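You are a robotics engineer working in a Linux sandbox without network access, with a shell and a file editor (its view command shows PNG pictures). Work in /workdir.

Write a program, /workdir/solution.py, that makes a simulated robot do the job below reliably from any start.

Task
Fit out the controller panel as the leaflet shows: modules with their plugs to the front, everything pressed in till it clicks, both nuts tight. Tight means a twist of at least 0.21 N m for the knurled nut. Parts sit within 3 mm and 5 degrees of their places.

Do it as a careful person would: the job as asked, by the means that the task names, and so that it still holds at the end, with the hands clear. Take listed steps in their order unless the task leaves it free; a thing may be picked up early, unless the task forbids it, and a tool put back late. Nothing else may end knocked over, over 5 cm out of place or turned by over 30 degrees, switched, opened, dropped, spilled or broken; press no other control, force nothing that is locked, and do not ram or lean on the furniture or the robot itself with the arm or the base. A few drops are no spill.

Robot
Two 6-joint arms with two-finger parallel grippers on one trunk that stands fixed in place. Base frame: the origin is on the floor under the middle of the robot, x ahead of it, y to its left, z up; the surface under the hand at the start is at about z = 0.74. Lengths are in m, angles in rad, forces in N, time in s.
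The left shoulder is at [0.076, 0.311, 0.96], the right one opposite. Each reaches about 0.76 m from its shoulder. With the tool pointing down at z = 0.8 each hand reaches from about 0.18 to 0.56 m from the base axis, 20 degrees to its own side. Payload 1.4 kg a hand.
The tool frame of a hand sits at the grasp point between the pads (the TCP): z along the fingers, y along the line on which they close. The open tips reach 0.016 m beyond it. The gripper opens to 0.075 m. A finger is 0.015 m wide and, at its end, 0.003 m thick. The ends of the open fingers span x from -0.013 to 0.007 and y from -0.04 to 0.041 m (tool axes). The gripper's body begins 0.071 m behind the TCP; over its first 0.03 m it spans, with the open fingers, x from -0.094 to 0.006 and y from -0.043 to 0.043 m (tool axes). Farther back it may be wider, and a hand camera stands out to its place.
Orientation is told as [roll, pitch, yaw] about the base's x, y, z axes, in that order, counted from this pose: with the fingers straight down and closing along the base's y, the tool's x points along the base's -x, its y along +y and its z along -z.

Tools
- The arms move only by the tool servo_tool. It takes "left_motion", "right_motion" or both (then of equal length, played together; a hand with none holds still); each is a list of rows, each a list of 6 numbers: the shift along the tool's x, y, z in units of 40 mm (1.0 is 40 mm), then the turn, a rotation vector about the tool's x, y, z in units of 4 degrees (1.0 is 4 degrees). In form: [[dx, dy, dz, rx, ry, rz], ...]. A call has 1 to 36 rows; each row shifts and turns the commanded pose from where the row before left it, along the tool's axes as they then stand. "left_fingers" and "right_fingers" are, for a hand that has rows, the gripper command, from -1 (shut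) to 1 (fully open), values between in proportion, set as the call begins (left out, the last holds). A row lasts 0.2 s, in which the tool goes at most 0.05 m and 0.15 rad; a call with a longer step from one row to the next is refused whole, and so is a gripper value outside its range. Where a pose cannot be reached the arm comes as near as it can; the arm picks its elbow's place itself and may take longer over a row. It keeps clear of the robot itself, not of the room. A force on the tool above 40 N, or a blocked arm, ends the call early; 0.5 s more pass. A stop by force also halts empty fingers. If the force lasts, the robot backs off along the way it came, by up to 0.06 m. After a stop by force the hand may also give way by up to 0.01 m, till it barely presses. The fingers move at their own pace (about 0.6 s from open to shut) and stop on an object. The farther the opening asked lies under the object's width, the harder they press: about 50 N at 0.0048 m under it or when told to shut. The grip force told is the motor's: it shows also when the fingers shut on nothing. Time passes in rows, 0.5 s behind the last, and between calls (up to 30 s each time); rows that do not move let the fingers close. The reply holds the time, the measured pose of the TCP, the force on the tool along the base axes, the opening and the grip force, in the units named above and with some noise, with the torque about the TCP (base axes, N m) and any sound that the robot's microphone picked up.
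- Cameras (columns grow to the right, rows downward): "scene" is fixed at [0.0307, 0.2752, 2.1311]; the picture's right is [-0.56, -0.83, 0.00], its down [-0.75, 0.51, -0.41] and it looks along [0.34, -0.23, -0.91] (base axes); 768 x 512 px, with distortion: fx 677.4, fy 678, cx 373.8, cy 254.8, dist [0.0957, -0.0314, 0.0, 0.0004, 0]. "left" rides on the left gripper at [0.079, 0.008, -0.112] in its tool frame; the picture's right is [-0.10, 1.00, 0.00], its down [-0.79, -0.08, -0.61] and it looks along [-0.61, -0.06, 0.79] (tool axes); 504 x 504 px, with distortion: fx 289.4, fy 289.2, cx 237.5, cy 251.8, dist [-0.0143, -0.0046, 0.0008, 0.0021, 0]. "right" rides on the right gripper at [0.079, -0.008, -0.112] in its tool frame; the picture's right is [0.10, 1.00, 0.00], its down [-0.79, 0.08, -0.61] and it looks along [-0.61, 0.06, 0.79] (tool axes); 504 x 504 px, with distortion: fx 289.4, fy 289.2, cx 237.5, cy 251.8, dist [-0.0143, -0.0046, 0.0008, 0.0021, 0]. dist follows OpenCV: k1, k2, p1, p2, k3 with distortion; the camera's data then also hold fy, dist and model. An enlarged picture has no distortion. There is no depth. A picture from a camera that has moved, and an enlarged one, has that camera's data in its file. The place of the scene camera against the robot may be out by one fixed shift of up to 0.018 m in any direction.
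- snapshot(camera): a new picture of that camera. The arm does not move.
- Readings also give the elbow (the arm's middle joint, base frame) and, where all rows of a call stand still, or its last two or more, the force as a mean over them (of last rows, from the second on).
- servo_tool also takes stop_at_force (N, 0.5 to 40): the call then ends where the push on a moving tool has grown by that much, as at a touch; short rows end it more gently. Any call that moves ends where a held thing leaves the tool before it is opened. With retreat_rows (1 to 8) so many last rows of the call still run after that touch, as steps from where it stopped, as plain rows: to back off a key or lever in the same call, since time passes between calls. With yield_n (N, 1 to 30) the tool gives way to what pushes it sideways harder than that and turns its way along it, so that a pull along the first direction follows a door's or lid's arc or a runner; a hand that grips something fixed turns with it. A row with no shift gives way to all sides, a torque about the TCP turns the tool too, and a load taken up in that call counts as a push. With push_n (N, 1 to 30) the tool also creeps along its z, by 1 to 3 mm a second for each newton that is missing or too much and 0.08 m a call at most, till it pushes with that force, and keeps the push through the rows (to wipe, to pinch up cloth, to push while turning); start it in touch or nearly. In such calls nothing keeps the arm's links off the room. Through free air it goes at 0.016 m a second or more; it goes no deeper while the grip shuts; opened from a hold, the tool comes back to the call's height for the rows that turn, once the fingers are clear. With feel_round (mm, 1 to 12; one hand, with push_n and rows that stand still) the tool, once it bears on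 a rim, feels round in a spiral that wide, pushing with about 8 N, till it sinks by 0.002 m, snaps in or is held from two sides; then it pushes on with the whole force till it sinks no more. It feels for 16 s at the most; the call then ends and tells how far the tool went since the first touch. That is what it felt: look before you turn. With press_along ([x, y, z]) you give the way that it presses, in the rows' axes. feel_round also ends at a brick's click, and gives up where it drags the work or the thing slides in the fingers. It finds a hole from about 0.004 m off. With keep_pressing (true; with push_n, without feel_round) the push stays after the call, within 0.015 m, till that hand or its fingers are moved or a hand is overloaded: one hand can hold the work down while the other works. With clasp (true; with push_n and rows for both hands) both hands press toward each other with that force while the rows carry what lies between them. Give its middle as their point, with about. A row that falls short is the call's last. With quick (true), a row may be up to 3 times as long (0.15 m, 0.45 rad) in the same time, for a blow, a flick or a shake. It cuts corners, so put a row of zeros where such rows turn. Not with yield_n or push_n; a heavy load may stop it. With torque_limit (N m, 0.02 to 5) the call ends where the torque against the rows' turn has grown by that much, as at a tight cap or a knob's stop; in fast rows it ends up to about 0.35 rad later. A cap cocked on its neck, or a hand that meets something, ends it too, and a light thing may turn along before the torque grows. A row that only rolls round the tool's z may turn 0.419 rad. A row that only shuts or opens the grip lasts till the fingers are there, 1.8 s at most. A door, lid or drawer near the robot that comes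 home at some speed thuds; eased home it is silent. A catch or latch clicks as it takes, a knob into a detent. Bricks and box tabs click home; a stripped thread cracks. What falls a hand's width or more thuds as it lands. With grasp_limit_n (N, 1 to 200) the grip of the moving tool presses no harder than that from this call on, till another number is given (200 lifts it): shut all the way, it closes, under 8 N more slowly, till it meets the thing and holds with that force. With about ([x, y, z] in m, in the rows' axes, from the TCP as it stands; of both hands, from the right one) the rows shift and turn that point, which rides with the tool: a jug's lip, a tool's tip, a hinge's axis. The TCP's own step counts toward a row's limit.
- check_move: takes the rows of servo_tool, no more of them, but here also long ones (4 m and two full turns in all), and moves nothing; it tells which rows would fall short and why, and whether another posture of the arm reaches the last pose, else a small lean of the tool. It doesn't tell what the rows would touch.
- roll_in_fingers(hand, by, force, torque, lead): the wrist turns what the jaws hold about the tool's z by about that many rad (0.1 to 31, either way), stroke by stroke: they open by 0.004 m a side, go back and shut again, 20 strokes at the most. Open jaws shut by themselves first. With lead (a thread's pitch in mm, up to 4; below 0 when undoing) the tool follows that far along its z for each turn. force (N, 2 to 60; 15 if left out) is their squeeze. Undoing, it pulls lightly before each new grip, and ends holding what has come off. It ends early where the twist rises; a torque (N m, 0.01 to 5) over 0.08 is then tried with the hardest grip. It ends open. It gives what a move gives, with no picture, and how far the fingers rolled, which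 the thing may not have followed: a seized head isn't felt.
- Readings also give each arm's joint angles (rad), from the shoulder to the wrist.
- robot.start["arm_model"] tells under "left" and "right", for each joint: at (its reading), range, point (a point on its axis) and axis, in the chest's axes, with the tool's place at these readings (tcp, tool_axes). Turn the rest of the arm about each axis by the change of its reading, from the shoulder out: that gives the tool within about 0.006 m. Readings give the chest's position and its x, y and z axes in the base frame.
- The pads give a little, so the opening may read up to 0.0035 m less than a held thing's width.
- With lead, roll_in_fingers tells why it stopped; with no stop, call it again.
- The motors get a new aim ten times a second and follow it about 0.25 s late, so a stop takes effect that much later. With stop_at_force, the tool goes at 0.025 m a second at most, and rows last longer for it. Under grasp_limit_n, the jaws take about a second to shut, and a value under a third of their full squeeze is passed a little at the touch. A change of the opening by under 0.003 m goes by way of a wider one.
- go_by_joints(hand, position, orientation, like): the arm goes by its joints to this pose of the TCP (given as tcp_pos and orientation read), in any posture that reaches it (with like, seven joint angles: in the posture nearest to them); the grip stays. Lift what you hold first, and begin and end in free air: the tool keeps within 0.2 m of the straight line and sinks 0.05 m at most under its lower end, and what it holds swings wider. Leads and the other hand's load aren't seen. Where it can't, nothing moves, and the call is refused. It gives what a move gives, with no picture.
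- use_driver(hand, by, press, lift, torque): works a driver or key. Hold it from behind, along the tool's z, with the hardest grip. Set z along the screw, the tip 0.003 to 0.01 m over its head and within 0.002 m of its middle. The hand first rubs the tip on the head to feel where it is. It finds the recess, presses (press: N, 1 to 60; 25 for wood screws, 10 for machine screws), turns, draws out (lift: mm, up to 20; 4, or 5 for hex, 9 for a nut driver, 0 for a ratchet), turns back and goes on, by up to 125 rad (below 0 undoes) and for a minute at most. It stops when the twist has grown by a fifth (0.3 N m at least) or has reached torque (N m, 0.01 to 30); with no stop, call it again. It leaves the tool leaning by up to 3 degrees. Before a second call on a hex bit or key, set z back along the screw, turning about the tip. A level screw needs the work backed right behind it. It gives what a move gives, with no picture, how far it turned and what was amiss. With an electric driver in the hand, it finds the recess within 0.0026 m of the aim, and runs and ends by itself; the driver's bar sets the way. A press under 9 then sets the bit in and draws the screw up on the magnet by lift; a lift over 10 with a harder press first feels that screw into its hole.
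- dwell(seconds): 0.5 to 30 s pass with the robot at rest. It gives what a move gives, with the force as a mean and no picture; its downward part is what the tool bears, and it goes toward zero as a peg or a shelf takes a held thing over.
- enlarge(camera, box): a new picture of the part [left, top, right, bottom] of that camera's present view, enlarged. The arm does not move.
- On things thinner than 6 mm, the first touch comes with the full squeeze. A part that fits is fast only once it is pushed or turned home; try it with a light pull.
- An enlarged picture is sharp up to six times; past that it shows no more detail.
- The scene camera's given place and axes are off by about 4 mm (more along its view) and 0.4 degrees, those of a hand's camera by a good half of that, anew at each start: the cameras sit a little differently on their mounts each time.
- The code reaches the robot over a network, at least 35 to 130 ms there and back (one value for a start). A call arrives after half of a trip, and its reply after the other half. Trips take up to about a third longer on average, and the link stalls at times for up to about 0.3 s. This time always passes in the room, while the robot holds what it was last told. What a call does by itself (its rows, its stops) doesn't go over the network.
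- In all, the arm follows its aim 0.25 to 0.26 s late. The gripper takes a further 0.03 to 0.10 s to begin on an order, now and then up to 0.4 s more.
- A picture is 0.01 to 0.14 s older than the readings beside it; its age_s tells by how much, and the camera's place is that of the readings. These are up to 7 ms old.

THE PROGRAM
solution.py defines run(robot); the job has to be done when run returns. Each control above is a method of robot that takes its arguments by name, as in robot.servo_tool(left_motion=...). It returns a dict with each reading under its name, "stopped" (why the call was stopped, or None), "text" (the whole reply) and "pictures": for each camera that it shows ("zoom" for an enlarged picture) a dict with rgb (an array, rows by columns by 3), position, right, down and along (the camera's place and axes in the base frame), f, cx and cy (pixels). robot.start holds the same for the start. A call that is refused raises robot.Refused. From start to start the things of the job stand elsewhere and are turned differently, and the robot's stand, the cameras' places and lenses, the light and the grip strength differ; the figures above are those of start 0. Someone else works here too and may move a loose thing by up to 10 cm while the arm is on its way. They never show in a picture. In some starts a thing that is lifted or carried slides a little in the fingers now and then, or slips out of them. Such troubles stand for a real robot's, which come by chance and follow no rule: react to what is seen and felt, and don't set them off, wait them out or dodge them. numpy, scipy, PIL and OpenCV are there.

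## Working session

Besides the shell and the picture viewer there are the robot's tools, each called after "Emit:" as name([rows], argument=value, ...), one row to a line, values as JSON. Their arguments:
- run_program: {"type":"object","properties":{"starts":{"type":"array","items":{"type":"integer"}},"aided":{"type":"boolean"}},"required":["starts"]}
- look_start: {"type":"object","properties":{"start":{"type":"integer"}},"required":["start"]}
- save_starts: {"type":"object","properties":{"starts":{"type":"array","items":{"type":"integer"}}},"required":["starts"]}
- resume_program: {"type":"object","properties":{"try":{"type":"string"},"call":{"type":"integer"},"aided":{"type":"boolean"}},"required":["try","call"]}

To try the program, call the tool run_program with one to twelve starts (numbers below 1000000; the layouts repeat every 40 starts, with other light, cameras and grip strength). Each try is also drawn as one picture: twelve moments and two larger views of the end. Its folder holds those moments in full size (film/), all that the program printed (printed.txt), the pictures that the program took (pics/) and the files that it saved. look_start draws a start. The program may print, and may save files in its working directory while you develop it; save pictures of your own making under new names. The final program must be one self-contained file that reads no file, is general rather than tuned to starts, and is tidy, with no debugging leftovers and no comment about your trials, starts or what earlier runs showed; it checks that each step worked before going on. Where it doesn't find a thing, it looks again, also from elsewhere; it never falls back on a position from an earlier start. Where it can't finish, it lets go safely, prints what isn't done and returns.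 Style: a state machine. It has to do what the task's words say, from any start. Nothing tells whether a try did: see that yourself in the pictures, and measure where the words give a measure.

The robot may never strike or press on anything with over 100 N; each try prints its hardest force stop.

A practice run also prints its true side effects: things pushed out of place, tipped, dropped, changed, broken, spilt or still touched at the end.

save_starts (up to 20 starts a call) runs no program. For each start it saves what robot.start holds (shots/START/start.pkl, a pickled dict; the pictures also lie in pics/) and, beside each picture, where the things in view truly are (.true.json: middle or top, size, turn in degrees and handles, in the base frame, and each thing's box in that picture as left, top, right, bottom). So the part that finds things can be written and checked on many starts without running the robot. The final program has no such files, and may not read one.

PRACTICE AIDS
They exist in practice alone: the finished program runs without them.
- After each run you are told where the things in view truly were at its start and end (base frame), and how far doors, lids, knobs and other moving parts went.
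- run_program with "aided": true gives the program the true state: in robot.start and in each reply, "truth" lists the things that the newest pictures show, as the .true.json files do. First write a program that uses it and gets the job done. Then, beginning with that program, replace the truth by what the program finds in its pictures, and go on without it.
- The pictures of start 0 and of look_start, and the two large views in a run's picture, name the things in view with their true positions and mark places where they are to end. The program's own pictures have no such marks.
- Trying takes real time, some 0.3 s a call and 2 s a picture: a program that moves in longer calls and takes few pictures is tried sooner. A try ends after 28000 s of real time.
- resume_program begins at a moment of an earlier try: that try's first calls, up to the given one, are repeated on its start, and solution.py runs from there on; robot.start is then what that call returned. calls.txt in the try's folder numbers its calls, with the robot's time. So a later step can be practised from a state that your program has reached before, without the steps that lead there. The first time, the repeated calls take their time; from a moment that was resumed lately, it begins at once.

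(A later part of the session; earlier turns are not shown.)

Emit:
run_program(starts=[0,2,3,8,9,11,13,14,5,7,10,12])

```text
start 0: the program ran to its end; ended at 805 s after 470 calls; force stops 0; side effects: wc safety plug is still touched; picture: runs/014_start0/film.png
truly, at the start (base frame, m): hold-down bar middle [0.667, -0.255, 0.754], turned -88.0 degrees; power module middle [0.552, 0.254, 0.772], turned -73.0 degrees; processor module middle [0.749, 0.301, 0.772], turned -110.0 degrees; safety module middle [0.672, 0.421, 0.772], turned -97.0 degrees; input module middle [0.653, 0.296, 0.772], turned -75.0 degrees; output module middle [0.612, 0.355, 0.772], turned -103.0 degrees; terminal plug middle [0.48, 0.363, 0.754], turned -90.0 degrees; terminal plug middle [0.48, 0.287, 0.754], turned -90.0 degrees; terminal plug middle [0.48, 0.401, 0.754], turned -90.0 degrees; terminal plug middle [0.48, 0.325, 0.754], turned -90.0 degrees; terminal plug middle [0.48, 0.249, 0.754], turned -90.0 degrees; plug-in relay middle [0.459, -0.154, 0.76], turned -67.0 degrees; plug-in relay middle [0.382, -0.127, 0.76], turned -108.0 degrees; plug-in relay middle [0.455, -0.246, 0.76], turned -84.0 degrees; plug-in relay middle [0.4, -0.228, 0.76], turned -112.0 degrees; blade fuse middle [0.565, -0.225, 0.759], turned -90.0 degrees
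truly, at the end (base frame, m): hold-down bar middle [0.667, -0.255, 0.754], turned -88.0 degrees; power module middle [0.617, 0.092, 0.779], turned -90.0 degrees; processor module middle [0.615, 0.064, 0.785], turned 90.0 degrees; safety module middle [0.617, 0.031, 0.78], turned -90.0 degrees; input module middle [0.617, 0.0, 0.78], turned -90.0 degrees; output module middle [0.617, -0.033, 0.779], turned -90.0 degrees; terminal plug middle [0.605, 0.092, 0.816], turned -91.0 degrees; terminal plug middle [0.48, 0.287, 0.754], turned -90.0 degrees; terminal plug middle [0.484, 0.403, 0.801], turned -90.0 degrees; terminal plug middle [0.48, 0.325, 0.754], turned -90.0 degrees; terminal plug middle [0.48, 0.249, 0.754], turned -90.0 degrees; plug-in relay middle [0.459, -0.154, 0.76], turned -67.0 degrees; plug-in relay middle [0.382, -0.127, 0.76], turned -108.0 degrees; plug-in relay middle [0.455, -0.246, 0.76], turned -84.0 degrees; plug-in relay middle [0.4, -0.228, 0.76], turned -112.0 degrees; blade fuse middle [0.565, -0.225, 0.759], turned -90.0 degrees
look_around: stopped in row 16 (left hand): the arm was blocked; the commanded pose is now the measured one
gave up on white module
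dev time limit

start 2: the program ran to its end; ended at 804 s after 536 calls; force stops 1, the hardest at 42 N; side effects: wc input plug is still touched; picture: runs/014_start2/film.png
truly, at the start (base frame, m): hold-down bar middle [0.669, -0.234, 0.754], turned -87.0 degrees; power module middle [0.577, 0.242, 0.772], turned -72.0 degrees; processor module middle [0.744, 0.321, 0.772], turned -55.0 degrees; safety module middle [0.582, 0.425, 0.772], turned -124.0 degrees; input module middle [0.653, 0.306, 0.772], turned -99.0 degrees; output module middle [0.566, 0.333, 0.772], turned -100.0 degrees; terminal plug middle [0.48, 0.363, 0.754], turned -90.0 degrees; terminal plug middle [0.48, 0.287, 0.754], turned -90.0 degrees; terminal plug middle [0.48, 0.401, 0.754], turned -90.0 degrees; terminal plug middle [0.48, 0.325, 0.754], turned -90.0 degrees; terminal plug middle [0.48, 0.249, 0.754], turned -90.0 degrees; plug-in relay middle [0.386, -0.144, 0.76], turned -97.0 degrees; plug-in relay middle [0.498, -0.247, 0.76], turned -85.0 degrees; plug-in relay middle [0.486, -0.295, 0.76], turned -64.0 degrees; plug-in relay middle [0.371, -0.24, 0.76], turned -54.0 degrees; blade fuse middle [0.565, -0.225, 0.759], turned -90.0 degrees
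truly, at the end (base frame, m): hold-down bar middle [0.669, -0.234, 0.754], turned -87.0 degrees; power module middle [0.372, 0.387, 0.754], turned 6.0 degrees; processor module middle [0.617, 0.062, 0.78], turned -90.0 degrees; safety module middle [0.617, 0.03, 0.779], turned -90.0 degrees; input module middle [0.617, 0.0, 0.78], turned -90.0 degrees; output module middle [0.617, -0.033, 0.78], turned -90.0 degrees; terminal plug middle [0.568, 0.086, 0.755], turned 177.0 degrees; terminal plug middle [0.44, 0.282, 0.749], turned 137.0 degrees; terminal plug middle [0.605, 0.031, 0.818], turned -89.0 degrees; terminal plug middle [0.601, 0.001, 0.833], turned -89.0 degrees; terminal plug middle [0.48, 0.249, 0.754], turned -90.0 degrees; plug-in relay middle [0.386, -0.144, 0.76], turned -97.0 degrees; plug-in relay middle [0.498, -0.247, 0.76], turned -85.0 degrees; plug-in relay middle [0.486, -0.295, 0.76], turned -64.0 degrees; plug-in relay middle [0.371, -0.24, 0.76], turned -54.0 degrees; blade fuse middle [0.565, -0.225, 0.759], turned -90.0 degrees
gave up on grey plug
pick: stopped in row 11 (left hand): the force on the tool passed its limit at 42 N (the readings are from after the stop); the commanded pose is now the measured one
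gave up on white plug
dev time limit

start 3: the program ran to its end; ended at 801 s after 479 calls; force stops 2, the hardest at 40 N; side effects: none; picture: runs/014_start3/film.png
truly, at the start (base frame, m): hold-down bar middle [0.678, -0.272, 0.754], turned -79.0 degrees; power module middle [0.587, 0.26, 0.772], turned -81.0 degrees; processor module middle [0.763, 0.285, 0.772], turned -108.0 degrees; safety module middle [0.645, 0.348, 0.772], turned -90.0 degrees; input module middle [0.679, 0.294, 0.772], turned -73.0 degrees; output module middle [0.558, 0.344, 0.772], turned -89.0 degrees; terminal plug middle [0.48, 0.363, 0.754], turned -90.0 degrees; terminal plug middle [0.48, 0.287, 0.754], turned -90.0 degrees; terminal plug middle [0.48, 0.401, 0.754], turned -90.0 degrees; terminal plug middle [0.48, 0.325, 0.754], turned -90.0 degrees; terminal plug middle [0.48, 0.249, 0.754], turned -90.0 degrees; plug-in relay middle [0.447, -0.119, 0.76], turned -132.0 degrees; plug-in relay middle [0.414, -0.23, 0.76], turned -100.0 degrees; plug-in relay middle [0.493, -0.257, 0.76], turned -119.0 degrees; plug-in relay middle [0.491, -0.367, 0.76], turned -49.0 degrees; blade fuse middle [0.565, -0.225, 0.759], turned -90.0 degrees
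truly, at the end (base frame, m): hold-down bar middle [0.678, -0.272, 0.754], turned -79.0 degrees; power module middle [0.617, 0.093, 0.779], turned -90.0 degrees; processor module middle [0.617, 0.062, 0.78], turned -90.0 degrees; safety module middle [0.623, 0.015, 0.771], turned -69.0 degrees; input module middle [0.377, -0.255, 0.772], turned 1.0 degrees; output module middle [0.617, -0.033, 0.779], turned -89.0 degrees; terminal plug middle [0.48, 0.363, 0.754], turned -90.0 degrees; terminal plug middle [0.48, 0.287, 0.754], turned -90.0 degrees; terminal plug middle [0.48, 0.401, 0.754], turned -90.0 degrees; terminal plug middle [0.48, 0.325, 0.754], turned -90.0 degrees; terminal plug middle [0.48, 0.249, 0.754], turned -90.0 degrees; plug-in relay middle [0.447, -0.119, 0.76], turned -132.0 degrees; plug-in relay middle [0.414, -0.23, 0.76], turned -100.0 degrees; plug-in relay middle [0.493, -0.257, 0.76], turned -119.0 degrees; plug-in relay middle [0.491, -0.367, 0.76], turned -49.0 degrees; blade fuse middle [0.565, -0.225, 0.759], turned -90.0 degrees
hover: stopped in row 16 (right hand): the force on the tool passed its limit at 40 N (the readings are from after the stop); the commanded pose is now the measured one
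hover: stopped in row 8 (right hand): the force on the tool passed its limit at 40 N (the readings are from after the stop); the commanded pose is now the measured one
gave up on blue module
dev time limit

start 8: the program ran to its end; ended at 448 s after 324 calls; force stops 0; side effects: none; picture: runs/014_start8/film.png
truly, at the start (base frame, m): hold-down bar middle [0.676, -0.254, 0.754], turned -97.0 degrees; power module middle [0.586, 0.238, 0.772], turned -76.0 degrees; processor module middle [0.723, 0.335, 0.772], turned -113.0 degrees; safety module middle [0.615, 0.371, 0.772], turned -105.0 degrees; input module middle [0.693, 0.248, 0.772], turned -77.0 degrees; output module middle [0.559, 0.313, 0.772], turned -102.0 degrees; terminal plug middle [0.48, 0.363, 0.754], turned -90.0 degrees; terminal plug middle [0.48, 0.287, 0.754], turned -90.0 degrees; terminal plug middle [0.48, 0.401, 0.754], turned -90.0 degrees; terminal plug middle [0.48, 0.325, 0.754], turned -90.0 degrees; plug-in relay middle [0.388, -0.125, 0.76], turned -109.0 degrees; plug-in relay middle [0.481, -0.169, 0.76], turned -110.0 degrees; plug-in relay middle [0.427, -0.309, 0.76], turned -86.0 degrees; plug-in relay middle [0.351, -0.306, 0.76], turned -52.0 degrees; blade fuse middle [0.565, -0.225, 0.759], turned -90.0 degrees; blade fuse middle [0.565, -0.263, 0.759], turned -90.0 degrees
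truly, at the end (base frame, m): hold-down bar middle [0.676, -0.254, 0.754], turned -97.0 degrees; power module middle [0.617, 0.092, 0.779], turned -90.0 degrees; processor module middle [0.617, 0.061, 0.779], turned -90.0 degrees; safety module middle [0.617, 0.03, 0.779], turned -90.0 degrees; input module middle [0.617, -0.001, 0.779], turned -90.0 degrees; output module middle [0.617, -0.032, 0.779], turned -90.0 degrees; terminal plug middle [0.605, 0.093, 0.816], turned -91.0 degrees; terminal plug middle [0.605, 0.061, 0.816], turned -91.0 degrees; terminal plug middle [0.605, 0.03, 0.816], turned -91.0 degrees; terminal plug middle [0.605, -0.001, 0.816], turned -90.0 degrees; terminal plug middle [0.604, -0.033, 0.816], turned -90.0 degrees; plug-in relay middle [0.388, -0.125, 0.76], turned -109.0 degrees; plug-in relay middle [0.481, -0.169, 0.76], turned -110.0 degrees; plug-in relay middle [0.427, -0.309, 0.76], turned -86.0 degrees; plug-in relay middle [0.351, -0.306, 0.76], turned -52.0 degrees; blade fuse middle [0.565, -0.225, 0.759], turned -90.0 degrees
The panel is fitted out.

start 9: the program ran to its end; ended at 426 s after 306 calls; force stops 0; side effects: none; picture: runs/014_start9/film.png
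truly, at the start (base frame, m): hold-down bar middle [0.663, -0.273, 0.754], turned -94.0 degrees; power module middle [0.581, 0.237, 0.772], turned -83.0 degrees; processor module middle [0.784, 0.317, 0.772], turned -116.0 degrees; safety module middle [0.644, 0.416, 0.772], turned -47.0 degrees; input module middle [0.745, 0.241, 0.772], turned -117.0 degrees; output module middle [0.561, 0.343, 0.772], turned -101.0 degrees; terminal plug middle [0.48, 0.363, 0.754], turned -90.0 degrees; terminal plug middle [0.48, 0.287, 0.754], turned -90.0 degrees; terminal plug middle [0.48, 0.401, 0.754], turned -90.0 degrees; terminal plug middle [0.48, 0.325, 0.754], turned -90.0 degrees; terminal plug middle [0.48, 0.249, 0.754], turned -90.0 degrees; plug-in relay middle [0.436, -0.117, 0.76], turned -108.0 degrees; plug-in relay middle [0.507, -0.221, 0.76], turned -70.0 degrees; plug-in relay middle [0.441, -0.302, 0.76], turned -83.0 degrees; plug-in relay middle [0.589, -0.386, 0.76], turned -113.0 degrees; blade fuse middle [0.565, -0.225, 0.759], turned -90.0 degrees
truly, at the end (base frame, m): hold-down bar middle [0.663, -0.273, 0.754], turned -94.0 degrees; power module middle [0.617, 0.092, 0.779], turned -90.0 degrees; processor module middle [0.617, 0.061, 0.779], turned -90.0 degrees; safety module middle [0.617, 0.03, 0.779], turned -90.0 degrees; input module middle [0.617, 0.0, 0.779], turned -90.0 degrees; output module middle [0.617, -0.032, 0.779], turned -90.0 degrees; terminal plug middle [0.605, 0.093, 0.816], turned -91.0 degrees; terminal plug middle [0.605, 0.061, 0.816], turned -91.0 degrees; terminal plug middle [0.605, 0.031, 0.816], turned -91.0 degrees; terminal plug middle [0.605, 0.001, 0.817], turned -90.0 degrees; terminal plug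 middle [0.604, -0.032, 0.817], turned -90.0 degrees; plug-in relay middle [0.436, -0.117, 0.76], turned -108.0 degrees; plug-in relay middle [0.507, -0.221, 0.76], turned -70.0 degrees; plug-in relay middle [0.441, -0.302, 0.76], turned -83.0 degrees; plug-in relay middle [0.589, -0.386, 0.76], turned -113.0 degrees; blade fuse middle [0.565, -0.225, 0.759], turned -90.0 degrees
The panel is fitted out.

start 11: the program ran to its end; ended at 407 s after 296 calls; force stops 0; side effects: none; picture: runs/014_start11/film.png
truly, at the start (base frame, m): hold-down bar middle [0.647, -0.233, 0.754], turned -91.0 degrees; power module middle [0.568, 0.239, 0.772], turned -106.0 degrees; processor module middle [0.679, 0.363, 0.772], turned -75.0 degrees; safety module middle [0.546, 0.399, 0.772], turned -79.0 degrees; input module middle [0.659, 0.252, 0.772], turned -105.0 degrees; output module middle [0.548, 0.314, 0.772], turned -124.0 degrees; terminal plug middle [0.48, 0.363, 0.754], turned -90.0 degrees; terminal plug middle [0.48, 0.287, 0.754], turned -90.0 degrees; terminal plug middle [0.48, 0.401, 0.754], turned -90.0 degrees; terminal plug middle [0.48, 0.325, 0.754], turned -90.0 degrees; plug-in relay middle [0.448, -0.158, 0.76], turned -81.0 degrees; plug-in relay middle [0.5, -0.224, 0.76], turned -76.0 degrees; plug-in relay middle [0.356, -0.203, 0.76], turned -116.0 degrees; plug-in relay middle [0.529, -0.317, 0.76], turned -104.0 degrees; blade fuse middle [0.565, -0.225, 0.759], turned -90.0 degrees; blade fuse middle [0.565, -0.263, 0.759], turned -90.0 degrees
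truly, at the end (base frame, m): hold-down bar middle [0.647, -0.233, 0.754], turned -91.0 degrees; power module middle [0.617, 0.092, 0.779], turned -91.0 degrees; processor module middle [0.617, 0.061, 0.779], turned -90.0 degrees; safety module middle [0.617, 0.03, 0.779], turned -91.0 degrees; input module middle [0.617, -0.001, 0.779], turned -90.0 degrees; output module middle [0.617, -0.032, 0.779], turned -90.0 degrees; terminal plug middle [0.605, 0.092, 0.816], turned -92.0 degrees; terminal plug middle [0.604, 0.061, 0.816], turned -90.0 degrees; terminal plug middle [0.604, 0.03, 0.816], turned -90.0 degrees; terminal plug middle [0.605, -0.001, 0.816], turned -90.0 degrees; terminal plug middle [0.605, -0.033, 0.816], turned -88.0 degrees; plug-in relay middle [0.448, -0.158, 0.76], turned -81.0 degrees; plug-in relay middle [0.5, -0.224, 0.76], turned -76.0 degrees; plug-in relay middle [0.356, -0.203, 0.76], turned -116.0 degrees; plug-in relay middle [0.529, -0.317, 0.76], turned -104.0 degrees; blade fuse middle [0.565, -0.225, 0.759], turned -90.0 degrees
The panel is fitted out.

start 13: the program ran to its end; ended at 781 s after 512 calls; force stops 0; side effects: none; picture: runs/014_start13/film.png
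truly, at the start (base frame, m): hold-down bar middle [0.667, -0.271, 0.754], turned -87.0 degrees; power module middle [0.564, 0.254, 0.772], turned -110.0 degrees; processor module middle [0.668, 0.356, 0.772], turned -76.0 degrees; safety module middle [0.571, 0.382, 0.772], turned -120.0 degrees; input module middle [0.69, 0.268, 0.772], turned -104.0 degrees; output module middle [0.569, 0.317, 0.772], turned -93.0 degrees; terminal plug middle [0.48, 0.363, 0.754], turned -90.0 degrees; terminal plug middle [0.48, 0.287, 0.754], turned -90.0 degrees; terminal plug middle [0.48, 0.401, 0.754], turned -90.0 degrees; terminal plug middle [0.48, 0.325, 0.754], turned -90.0 degrees; terminal plug middle [0.48, 0.249, 0.754], turned -90.0 degrees; plug-in relay middle [0.5, -0.176, 0.76], turned -60.0 degrees; plug-in relay middle [0.491, -0.223, 0.76], turned -104.0 degrees; plug-in relay middle [0.427, -0.269, 0.76], turned -99.0 degrees; plug-in relay middle [0.525, -0.314, 0.76], turned -50.0 degrees; blade fuse middle [0.565, -0.225, 0.759], turned -90.0 degrees
truly, at the end (base frame, m): hold-down bar middle [0.667, -0.271, 0.754], turned -87.0 degrees; power module middle [0.617, 0.092, 0.779], turned -90.0 degrees; processor module middle [0.617, 0.061, 0.779], turned -90.0 degrees; safety module middle [0.617, 0.03, 0.779], turned -90.0 degrees; input module middle [0.617, -0.001, 0.779], turned -90.0 degrees; output module middle [0.617, -0.032, 0.779], turned -90.0 degrees; terminal plug middle [0.605, 0.092, 0.816], turned -90.0 degrees; terminal plug middle [0.605, 0.061, 0.816], turned -90.0 degrees; terminal plug middle [0.605, 0.03, 0.816], turned -90.0 degrees; terminal plug middle [0.605, -0.001, 0.816], turned 89.0 degrees; terminal plug middle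 [0.604, -0.032, 0.816], turned -90.0 degrees; plug-in relay middle [0.5, -0.176, 0.76], turned -60.0 degrees; plug-in relay middle [0.491, -0.223, 0.76], turned -104.0 degrees; plug-in relay middle [0.427, -0.269, 0.76], turned -99.0 degrees; plug-in relay middle [0.525, -0.314, 0.76], turned -50.0 degrees; blade fuse middle [0.565, -0.225, 0.759], turned -90.0 degrees
hover: stopped in row 18 (left hand): the arm was blocked; the commanded pose is now the measured one
The panel is fitted out.

start 14: the program ran to its end; ended at 442 s after 308 calls; force stops 0; side effects: none; picture: runs/014_start14/film.png
truly, at the start (base frame, m): hold-down bar middle [0.667, -0.253, 0.754], turned -94.0 degrees; power module middle [0.549, 0.262, 0.772], turned -103.0 degrees; processor module middle [0.777, 0.315, 0.772], turned -70.0 degrees; safety module middle [0.651, 0.356, 0.772], turned -60.0 degrees; input module middle [0.753, 0.228, 0.772], turned -85.0 degrees; output module middle [0.664, 0.238, 0.772], turned -73.0 degrees; terminal plug middle [0.48, 0.363, 0.754], turned -90.0 degrees; terminal plug middle [0.48, 0.287, 0.754], turned -90.0 degrees; terminal plug middle [0.48, 0.401, 0.754], turned -90.0 degrees; terminal plug middle [0.48, 0.325, 0.754], turned -90.0 degrees; terminal plug middle [0.48, 0.249, 0.754], turned -90.0 degrees; plug-in relay middle [0.402, -0.072, 0.76], turned -98.0 degrees; plug-in relay middle [0.382, -0.164, 0.76], turned -126.0 degrees; plug-in relay middle [0.436, -0.316, 0.76], turned -114.0 degrees; plug-in relay middle [0.491, -0.363, 0.76], turned -85.0 degrees; blade fuse middle [0.565, -0.225, 0.759], turned -90.0 degrees
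truly, at the end (base frame, m): hold-down bar middle [0.667, -0.253, 0.754], turned -94.0 degrees; power module middle [0.617, 0.092, 0.779], turned -90.0 degrees; processor module middle [0.617, 0.061, 0.779], turned -90.0 degrees; safety module middle [0.617, 0.03, 0.779], turned -91.0 degrees; input module middle [0.617, -0.001, 0.779], turned -90.0 degrees; output module middle [0.617, -0.032, 0.779], turned -90.0 degrees; terminal plug middle [0.605, 0.092, 0.817], turned -89.0 degrees; terminal plug middle [0.605, 0.061, 0.816], turned -90.0 degrees; terminal plug middle [0.605, 0.03, 0.816], turned -90.0 degrees; terminal plug middle [0.605, -0.001, 0.817], turned -91.0 degrees; terminal plug middle [0.605, -0.032, 0.816], turned -90.0 degrees; plug-in relay middle [0.402, -0.072, 0.76], turned -98.0 degrees; plug-in relay middle [0.382, -0.164, 0.76], turned -126.0 degrees; plug-in relay middle [0.436, -0.316, 0.76], turned -114.0 degrees; plug-in relay middle [0.491, -0.363, 0.76], turned -85.0 degrees; blade fuse middle [0.565, -0.225, 0.759], turned -90.0 degrees
The panel is fitted out.

start 5: the program ran to its end; ended at 303 s after 194 calls; force stops 0; side effects: none; picture: runs/014_start5/film.png
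truly, at the start (base frame, m): hold-down bar middle [0.667, -0.255, 0.754], turned -87.0 degrees; power module middle [0.557, 0.247, 0.772], turned -106.0 degrees; processor module middle [0.659, 0.318, 0.772], turned -86.0 degrees; safety module middle [0.579, 0.42, 0.772], turned -51.0 degrees; input module middle [0.648, 0.234, 0.772], turned -93.0 degrees; output module middle [0.563, 0.31, 0.772], turned -98.0 degrees; terminal plug middle [0.48, 0.363, 0.754], turned -90.0 degrees; terminal plug middle [0.48, 0.287, 0.754], turned -90.0 degrees; terminal plug middle [0.48, 0.401, 0.754], turned -90.0 degrees; terminal plug middle [0.48, 0.325, 0.754], turned -90.0 degrees; terminal plug middle [0.48, 0.249, 0.754], turned -90.0 degrees; plug-in relay middle [0.455, -0.176, 0.76], turned -74.0 degrees; plug-in relay middle [0.418, -0.13, 0.76], turned -104.0 degrees; plug-in relay middle [0.44, -0.264, 0.76], turned -86.0 degrees; plug-in relay middle [0.393, -0.215, 0.76], turned -89.0 degrees; blade fuse middle [0.565, -0.225, 0.759], turned -90.0 degrees
truly, at the end (base frame, m): hold-down bar middle [0.528, 0.082, 0.798], turned -90.0 degrees; power module middle [0.557, 0.247, 0.772], turned -106.0 degrees; processor module middle [0.659, 0.318, 0.772], turned -86.0 degrees; safety module middle [0.579, 0.42, 0.772], turned -51.0 degrees; input module middle [0.648, 0.234, 0.772], turned -93.0 degrees; output module middle [0.563, 0.31, 0.772], turned -98.0 degrees; terminal plug middle [0.48, 0.363, 0.754], turned -90.0 degrees; terminal plug middle [0.48, 0.287, 0.754], turned -90.0 degrees; terminal plug middle [0.48, 0.401, 0.754], turned -90.0 degrees; terminal plug middle [0.48, 0.325, 0.754], turned -90.0 degrees; terminal plug middle [0.48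, 0.249, 0.754], turned -90.0 degrees; plug-in relay middle [0.527, 0.126, 0.774], turned -90.0 degrees; plug-in relay middle [0.527, 0.096, 0.774], turned -90.0 degrees; plug-in relay middle [0.527, 0.036, 0.774], turned -90.0 degrees; plug-in relay middle [0.527, 0.066, 0.774], turned -90.0 degrees; blade fuse middle [0.527, -0.042, 0.767], turned -90.0 degrees
The panel is fitted out.

start 7: the program ran to its end; ended at 315 s after 207 calls; force stops 1, the hardest at 40 N; side effects: none; picture: runs/014_start7/film.png
truly, at the start (base frame, m): hold-down bar middle [0.673, -0.257, 0.754], turned -88.0 degrees; power module middle [0.582, 0.238, 0.772], turned -63.0 degrees; processor module middle [0.758, 0.283, 0.772], turned -84.0 degrees; safety module middle [0.623, 0.405, 0.772], turned -83.0 degrees; input module middle [0.746, 0.211, 0.772], turned -113.0 degrees; output module middle [0.567, 0.315, 0.772], turned -127.0 degrees; terminal plug middle [0.48, 0.363, 0.754], turned -90.0 degrees; terminal plug middle [0.48, 0.287, 0.754], turned -90.0 degrees; terminal plug middle [0.48, 0.401, 0.754], turned -90.0 degrees; terminal plug middle [0.48, 0.325, 0.754], turned -90.0 degrees; terminal plug middle [0.48, 0.249, 0.754], turned -90.0 degrees; plug-in relay middle [0.445, -0.084, 0.76], turned -104.0 degrees; plug-in relay middle [0.485, -0.171, 0.76], turned -117.0 degrees; plug-in relay middle [0.465, -0.25, 0.76], turned -111.0 degrees; plug-in relay middle [0.382, -0.241, 0.76], turned -100.0 degrees; blade fuse middle [0.565, -0.225, 0.759], turned -90.0 degrees
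truly, at the end (base frame, m): hold-down bar middle [0.527, 0.081, 0.799], turned -90.0 degrees; power module middle [0.582, 0.238, 0.772], turned -63.0 degrees; processor module middle [0.758, 0.283, 0.772], turned -84.0 degrees; safety module middle [0.623, 0.405, 0.772], turned -83.0 degrees; input module middle [0.746, 0.211, 0.772], turned -113.0 degrees; output module middle [0.567, 0.315, 0.772], turned -127.0 degrees; terminal plug middle [0.48, 0.363, 0.754], turned -90.0 degrees; terminal plug middle [0.48, 0.287, 0.754], turned -90.0 degrees; terminal plug middle [0.48, 0.401, 0.754], turned -90.0 degrees; terminal plug middle [0.48, 0.325, 0.754], turned -90.0 degrees; terminal plug middle [0.48, 0.249, 0.754], turned -90.0 degrees; plug-in relay middle [0.527, 0.126, 0.774], turned -90.0 degrees; plug-in relay middle [0.527, 0.066, 0.774], turned -91.0 degrees; plug-in relay middle [0.527, 0.036, 0.775], turned -90.0 degrees; plug-in relay middle [0.527, 0.095, 0.775], turned -89.0 degrees; blade fuse middle [0.527, -0.042, 0.767], turned -90.0 degrees
push: stopped in row 8 (left hand): the force on the tool passed its limit at 40 N (the readings are from after the stop); the commanded pose is now the measured one
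The panel is fitted out.

start 10: the program ran to its end; ended at 583 s after 358 calls; force stops 1, the hardest at 40 N; side effects: none; picture: runs/014_start10/film.png
truly, at the start (base frame, m): hold-down bar middle [0.697, -0.254, 0.749], turned -83.0 degrees; power module middle [0.55, 0.241, 0.772], turned -108.0 degrees; processor module middle [0.69, 0.374, 0.772], turned -77.0 degrees; safety module middle [0.564, 0.387, 0.772], turned -82.0 degrees; input module middle [0.69, 0.257, 0.772], turned -69.0 degrees; output module middle [0.539, 0.323, 0.772], turned -111.0 degrees; terminal plug middle [0.48, 0.363, 0.754], turned -90.0 degrees; terminal plug middle [0.48, 0.287, 0.754], turned -90.0 degrees; terminal plug middle [0.48, 0.401, 0.754], turned -90.0 degrees; terminal plug middle [0.48, 0.325, 0.754], turned -90.0 degrees; terminal plug middle [0.48, 0.249, 0.754], turned -90.0 degrees; plug-in relay middle [0.427, -0.157, 0.76], turned -90.0 degrees; plug-in relay middle [0.387, -0.112, 0.76], turned -77.0 degrees; plug-in relay middle [0.413, -0.295, 0.76], turned -79.0 degrees; plug-in relay middle [0.46, -0.331, 0.76], turned -96.0 degrees; blade fuse middle [0.565, -0.225, 0.759], turned -90.0 degrees
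truly, at the end (base frame, m): hold-down bar middle [0.527, 0.08, 0.799], turned -90.0 degrees; power module middle [0.55, 0.241, 0.772], turned -108.0 degrees; processor module middle [0.69, 0.374, 0.772], turned -77.0 degrees; safety module middle [0.564, 0.387, 0.772], turned -82.0 degrees; input module middle [0.69, 0.257, 0.772], turned -69.0 degrees; output module middle [0.539, 0.323, 0.772], turned -111.0 degrees; terminal plug middle [0.48, 0.363, 0.754], turned -90.0 degrees; terminal plug middle [0.48, 0.287, 0.754], turned -90.0 degrees; terminal plug middle [0.48, 0.401, 0.754], turned -90.0 degrees; terminal plug middle [0.48, 0.325, 0.754], turned -90.0 degrees; terminal plug middle [0.48, 0.249, 0.754], turned -90.0 degrees; plug-in relay middle [0.527, 0.126, 0.774], turned -90.0 degrees; plug-in relay middle [0.527, 0.096, 0.775], turned -90.0 degrees; plug-in relay middle [0.527, 0.036, 0.775], turned 90.0 degrees; plug-in relay middle [0.527, 0.065, 0.775], turned 90.0 degrees; blade fuse middle [0.527, -0.042, 0.767], turned -90.0 degrees
set_down: out of reach
recover: out of reach
pick: stopped in row 1 (right hand): the force on the tool passed its limit at 40 N (the readings are from after the stop); the commanded pose is now the measured one
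The panel is fitted out.

start 12: the program ran to its end; ended at 350 s after 216 calls; force stops 0; side effects: none; picture: runs/014_start12/film.png
truly, at the start (base frame, m): hold-down bar middle [0.67, -0.152, 0.751], turned -111.0 degrees; power module middle [0.547, 0.236, 0.772], turned -107.0 degrees; processor module middle [0.731, 0.318, 0.772], turned -107.0 degrees; safety module middle [0.637, 0.38, 0.772], turned -94.0 degrees; input module middle [0.703, 0.252, 0.772], turned -84.0 degrees; output module middle [0.626, 0.22, 0.772], turned -92.0 degrees; terminal plug middle [0.48, 0.363, 0.754], turned -90.0 degrees; terminal plug middle [0.48, 0.287, 0.754], turned -90.0 degrees; terminal plug middle [0.48, 0.401, 0.754], turned -90.0 degrees; terminal plug middle [0.48, 0.325, 0.754], turned -90.0 degrees; terminal plug middle [0.48, 0.249, 0.754], turned -90.0 degrees; plug-in relay middle [0.437, -0.136, 0.76], turned -130.0 degrees; plug-in relay middle [0.499, -0.224, 0.76], turned -79.0 degrees; plug-in relay middle [0.373, -0.238, 0.76], turned -102.0 degrees; plug-in relay middle [0.492, -0.361, 0.76], turned -83.0 degrees; blade fuse middle [0.565, -0.225, 0.759], turned -90.0 degrees
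truly, at the end (base frame, m): hold-down bar middle [0.526, 0.08, 0.799], turned -90.0 degrees; power module middle [0.547, 0.236, 0.772], turned -107.0 degrees; processor module middle [0.731, 0.318, 0.772], turned -107.0 degrees; safety module middle [0.637, 0.38, 0.772], turned -94.0 degrees; input module middle [0.703, 0.252, 0.772], turned -84.0 degrees; output module middle [0.626, 0.22, 0.772], turned -92.0 degrees; terminal plug middle [0.48, 0.363, 0.754], turned -90.0 degrees; terminal plug middle [0.48, 0.287, 0.754], turned -90.0 degrees; terminal plug middle [0.48, 0.401, 0.754], turned -90.0 degrees; terminal plug middle [0.48, 0.325, 0.754], turned -90.0 degrees; terminal plug middle [0.48, 0.249, 0.754], turned -90.0 degrees; plug-in relay middle [0.527, 0.126, 0.774], turned -91.0 degrees; plug-in relay middle [0.527, 0.096, 0.774], turned -90.0 degrees; plug-in relay middle [0.527, 0.036, 0.774], turned -90.0 degrees; plug-in relay middle [0.527, 0.066, 0.775], turned 90.0 degrees; blade fuse middle [0.527, -0.042, 0.767], turned -90.0 degrees
The panel is fitted out.
```

```bash
cd /workdir && ls && wc -l src/*.py && cat seq.py && cat show.sh && ls runs | tail -15
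```

```text
an10.py
an11.py
an12.py
an13.py
an14.py
an15.py
an16.py
an17.py
an18.py
an19.py
an2.py
an20.py
an21.py
an22.py
an3.py
an4.py
an5.py
an6.py
an7.py
an8.py
an9.py
ana1.py
ba0.py
ba1.py
ba2.py
ba3.py
bal.py
build.py
dev.py
devtail.py
e1.py
e2.py
e3.py
e4.py
ed.py
fake.py
feas.py
fing0.py
fing1.py
kin.py
lg.sh
lib0.py
lib1.py
mont.py
ov.py
pics
plan.py
plan_f.py
plan_keep.py
plot.py
pm0.py
pm1.py
pm2.py
pm3.py
pw.py
runs
sd0.py
sd1.py
sd2.py
seq.py
shots
show.sh
sid.py
sid2.py
solution.py
src
src_011
src_013
start0
starts.py
sv.py
sv2.py
t1.py
t10.py
t2.py
t3.py
t4.py
t5.py
t6.py
t7.py
t8.py
t9.py
tb.py
v
x1.py
x2.py
x3.py
xcommon.py
   125 src/a_geo.py
   365 src/b_vis.py
   220 src/c_parts.py
   254 src/d_arm.py
   294 src/e_hand.py
   181 src/f_find.py
   255 src/g_plan.py
   564 src/h_job.py
  2258 total
import sys,re,glob
pat=sys.argv[1]; 
for run in sys.argv[2:]:
  for f in sorted(glob.glob(f'runs/{run}*/log.txt'),key=lambda f:int(re.search(r'start(\d+)',f)[1])):
    cur=None; out=[]
    def flush():
        if cur and re.search(pat,cur) and out: print(f.split('/')[1][4:],cur,':',' '.join(out))
    for l in open(f):
        m=re.match(r'\[(\d+) (\d+)s\] (.*)',l)
        if not m: continue
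        c,t,x=m[1],m[2],m[3].strip(); x=re.sub(r'\s+',' ',x).replace('[ ','[')
        if x.startswith('=='):
            w=x.split(' ',2); st=w[1]; nm=w[2] if len(w)>2 else ''
            if st=='choose': continue
            if nm!=cur: flush(); cur=nm; out=[]
            if st in('press','push','back_off','set_down','look_around','find','fitted','pick','hover','reach_nut','tighten'): out.append({'press':'\n    PRESS','push':'PUSH','pick':'\n   pick','hover':'hov'}.get(st,st)+(f'@{c}' if st in('press','push','pick','look_around','back_off','reach_nut') else ''))
            if st=='screw': out.append('s')
            if st=='land': out.append('.')
        elif 'heard: snap' in x: out.append('SNAP')
        elif x.startswith('TROUBLE'): out.append('!'+('blk' if 'blocked' in x else 'slip' if 'slipped' in x else 'left' if 'left the' in x else 'F40'))
        elif x.startswith('off seat'): out.append('off'+x[9:])
        elif re.match(r'(left|right) lean \d+ to',x): out.append('('+re.sub(r' tip.*skew \d+','',x).replace('left lean ','L').replace('right lean ','R').split(' cost')[0]+')')
        elif x.startswith('pressed'): out.append(x.split()[1]+x.split()[3]+'/'+x.split()[5]+'N')
        elif 'GIVING' in x: out.append('GIVEUP')
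    flush()
show () 
{ 
    grep -v "   search" runs/$1/log.txt | awk -v a=$2 -v b=$3 '{n=substr($1,2)+0} n>=a && n<=b' | grep -v "== land\|== adjust\|== push" | sed 's/  */ /g; s/ prior.*//; s/ the commanded.*//' | cut -c1-${4:-130}
}
013_start7
013_start8
013_start9
014_start0
014_start10
014_start11
014_start12
014_start13
014_start14
014_start2
014_start3
014_start5
014_start7
014_start8
014_start9
```

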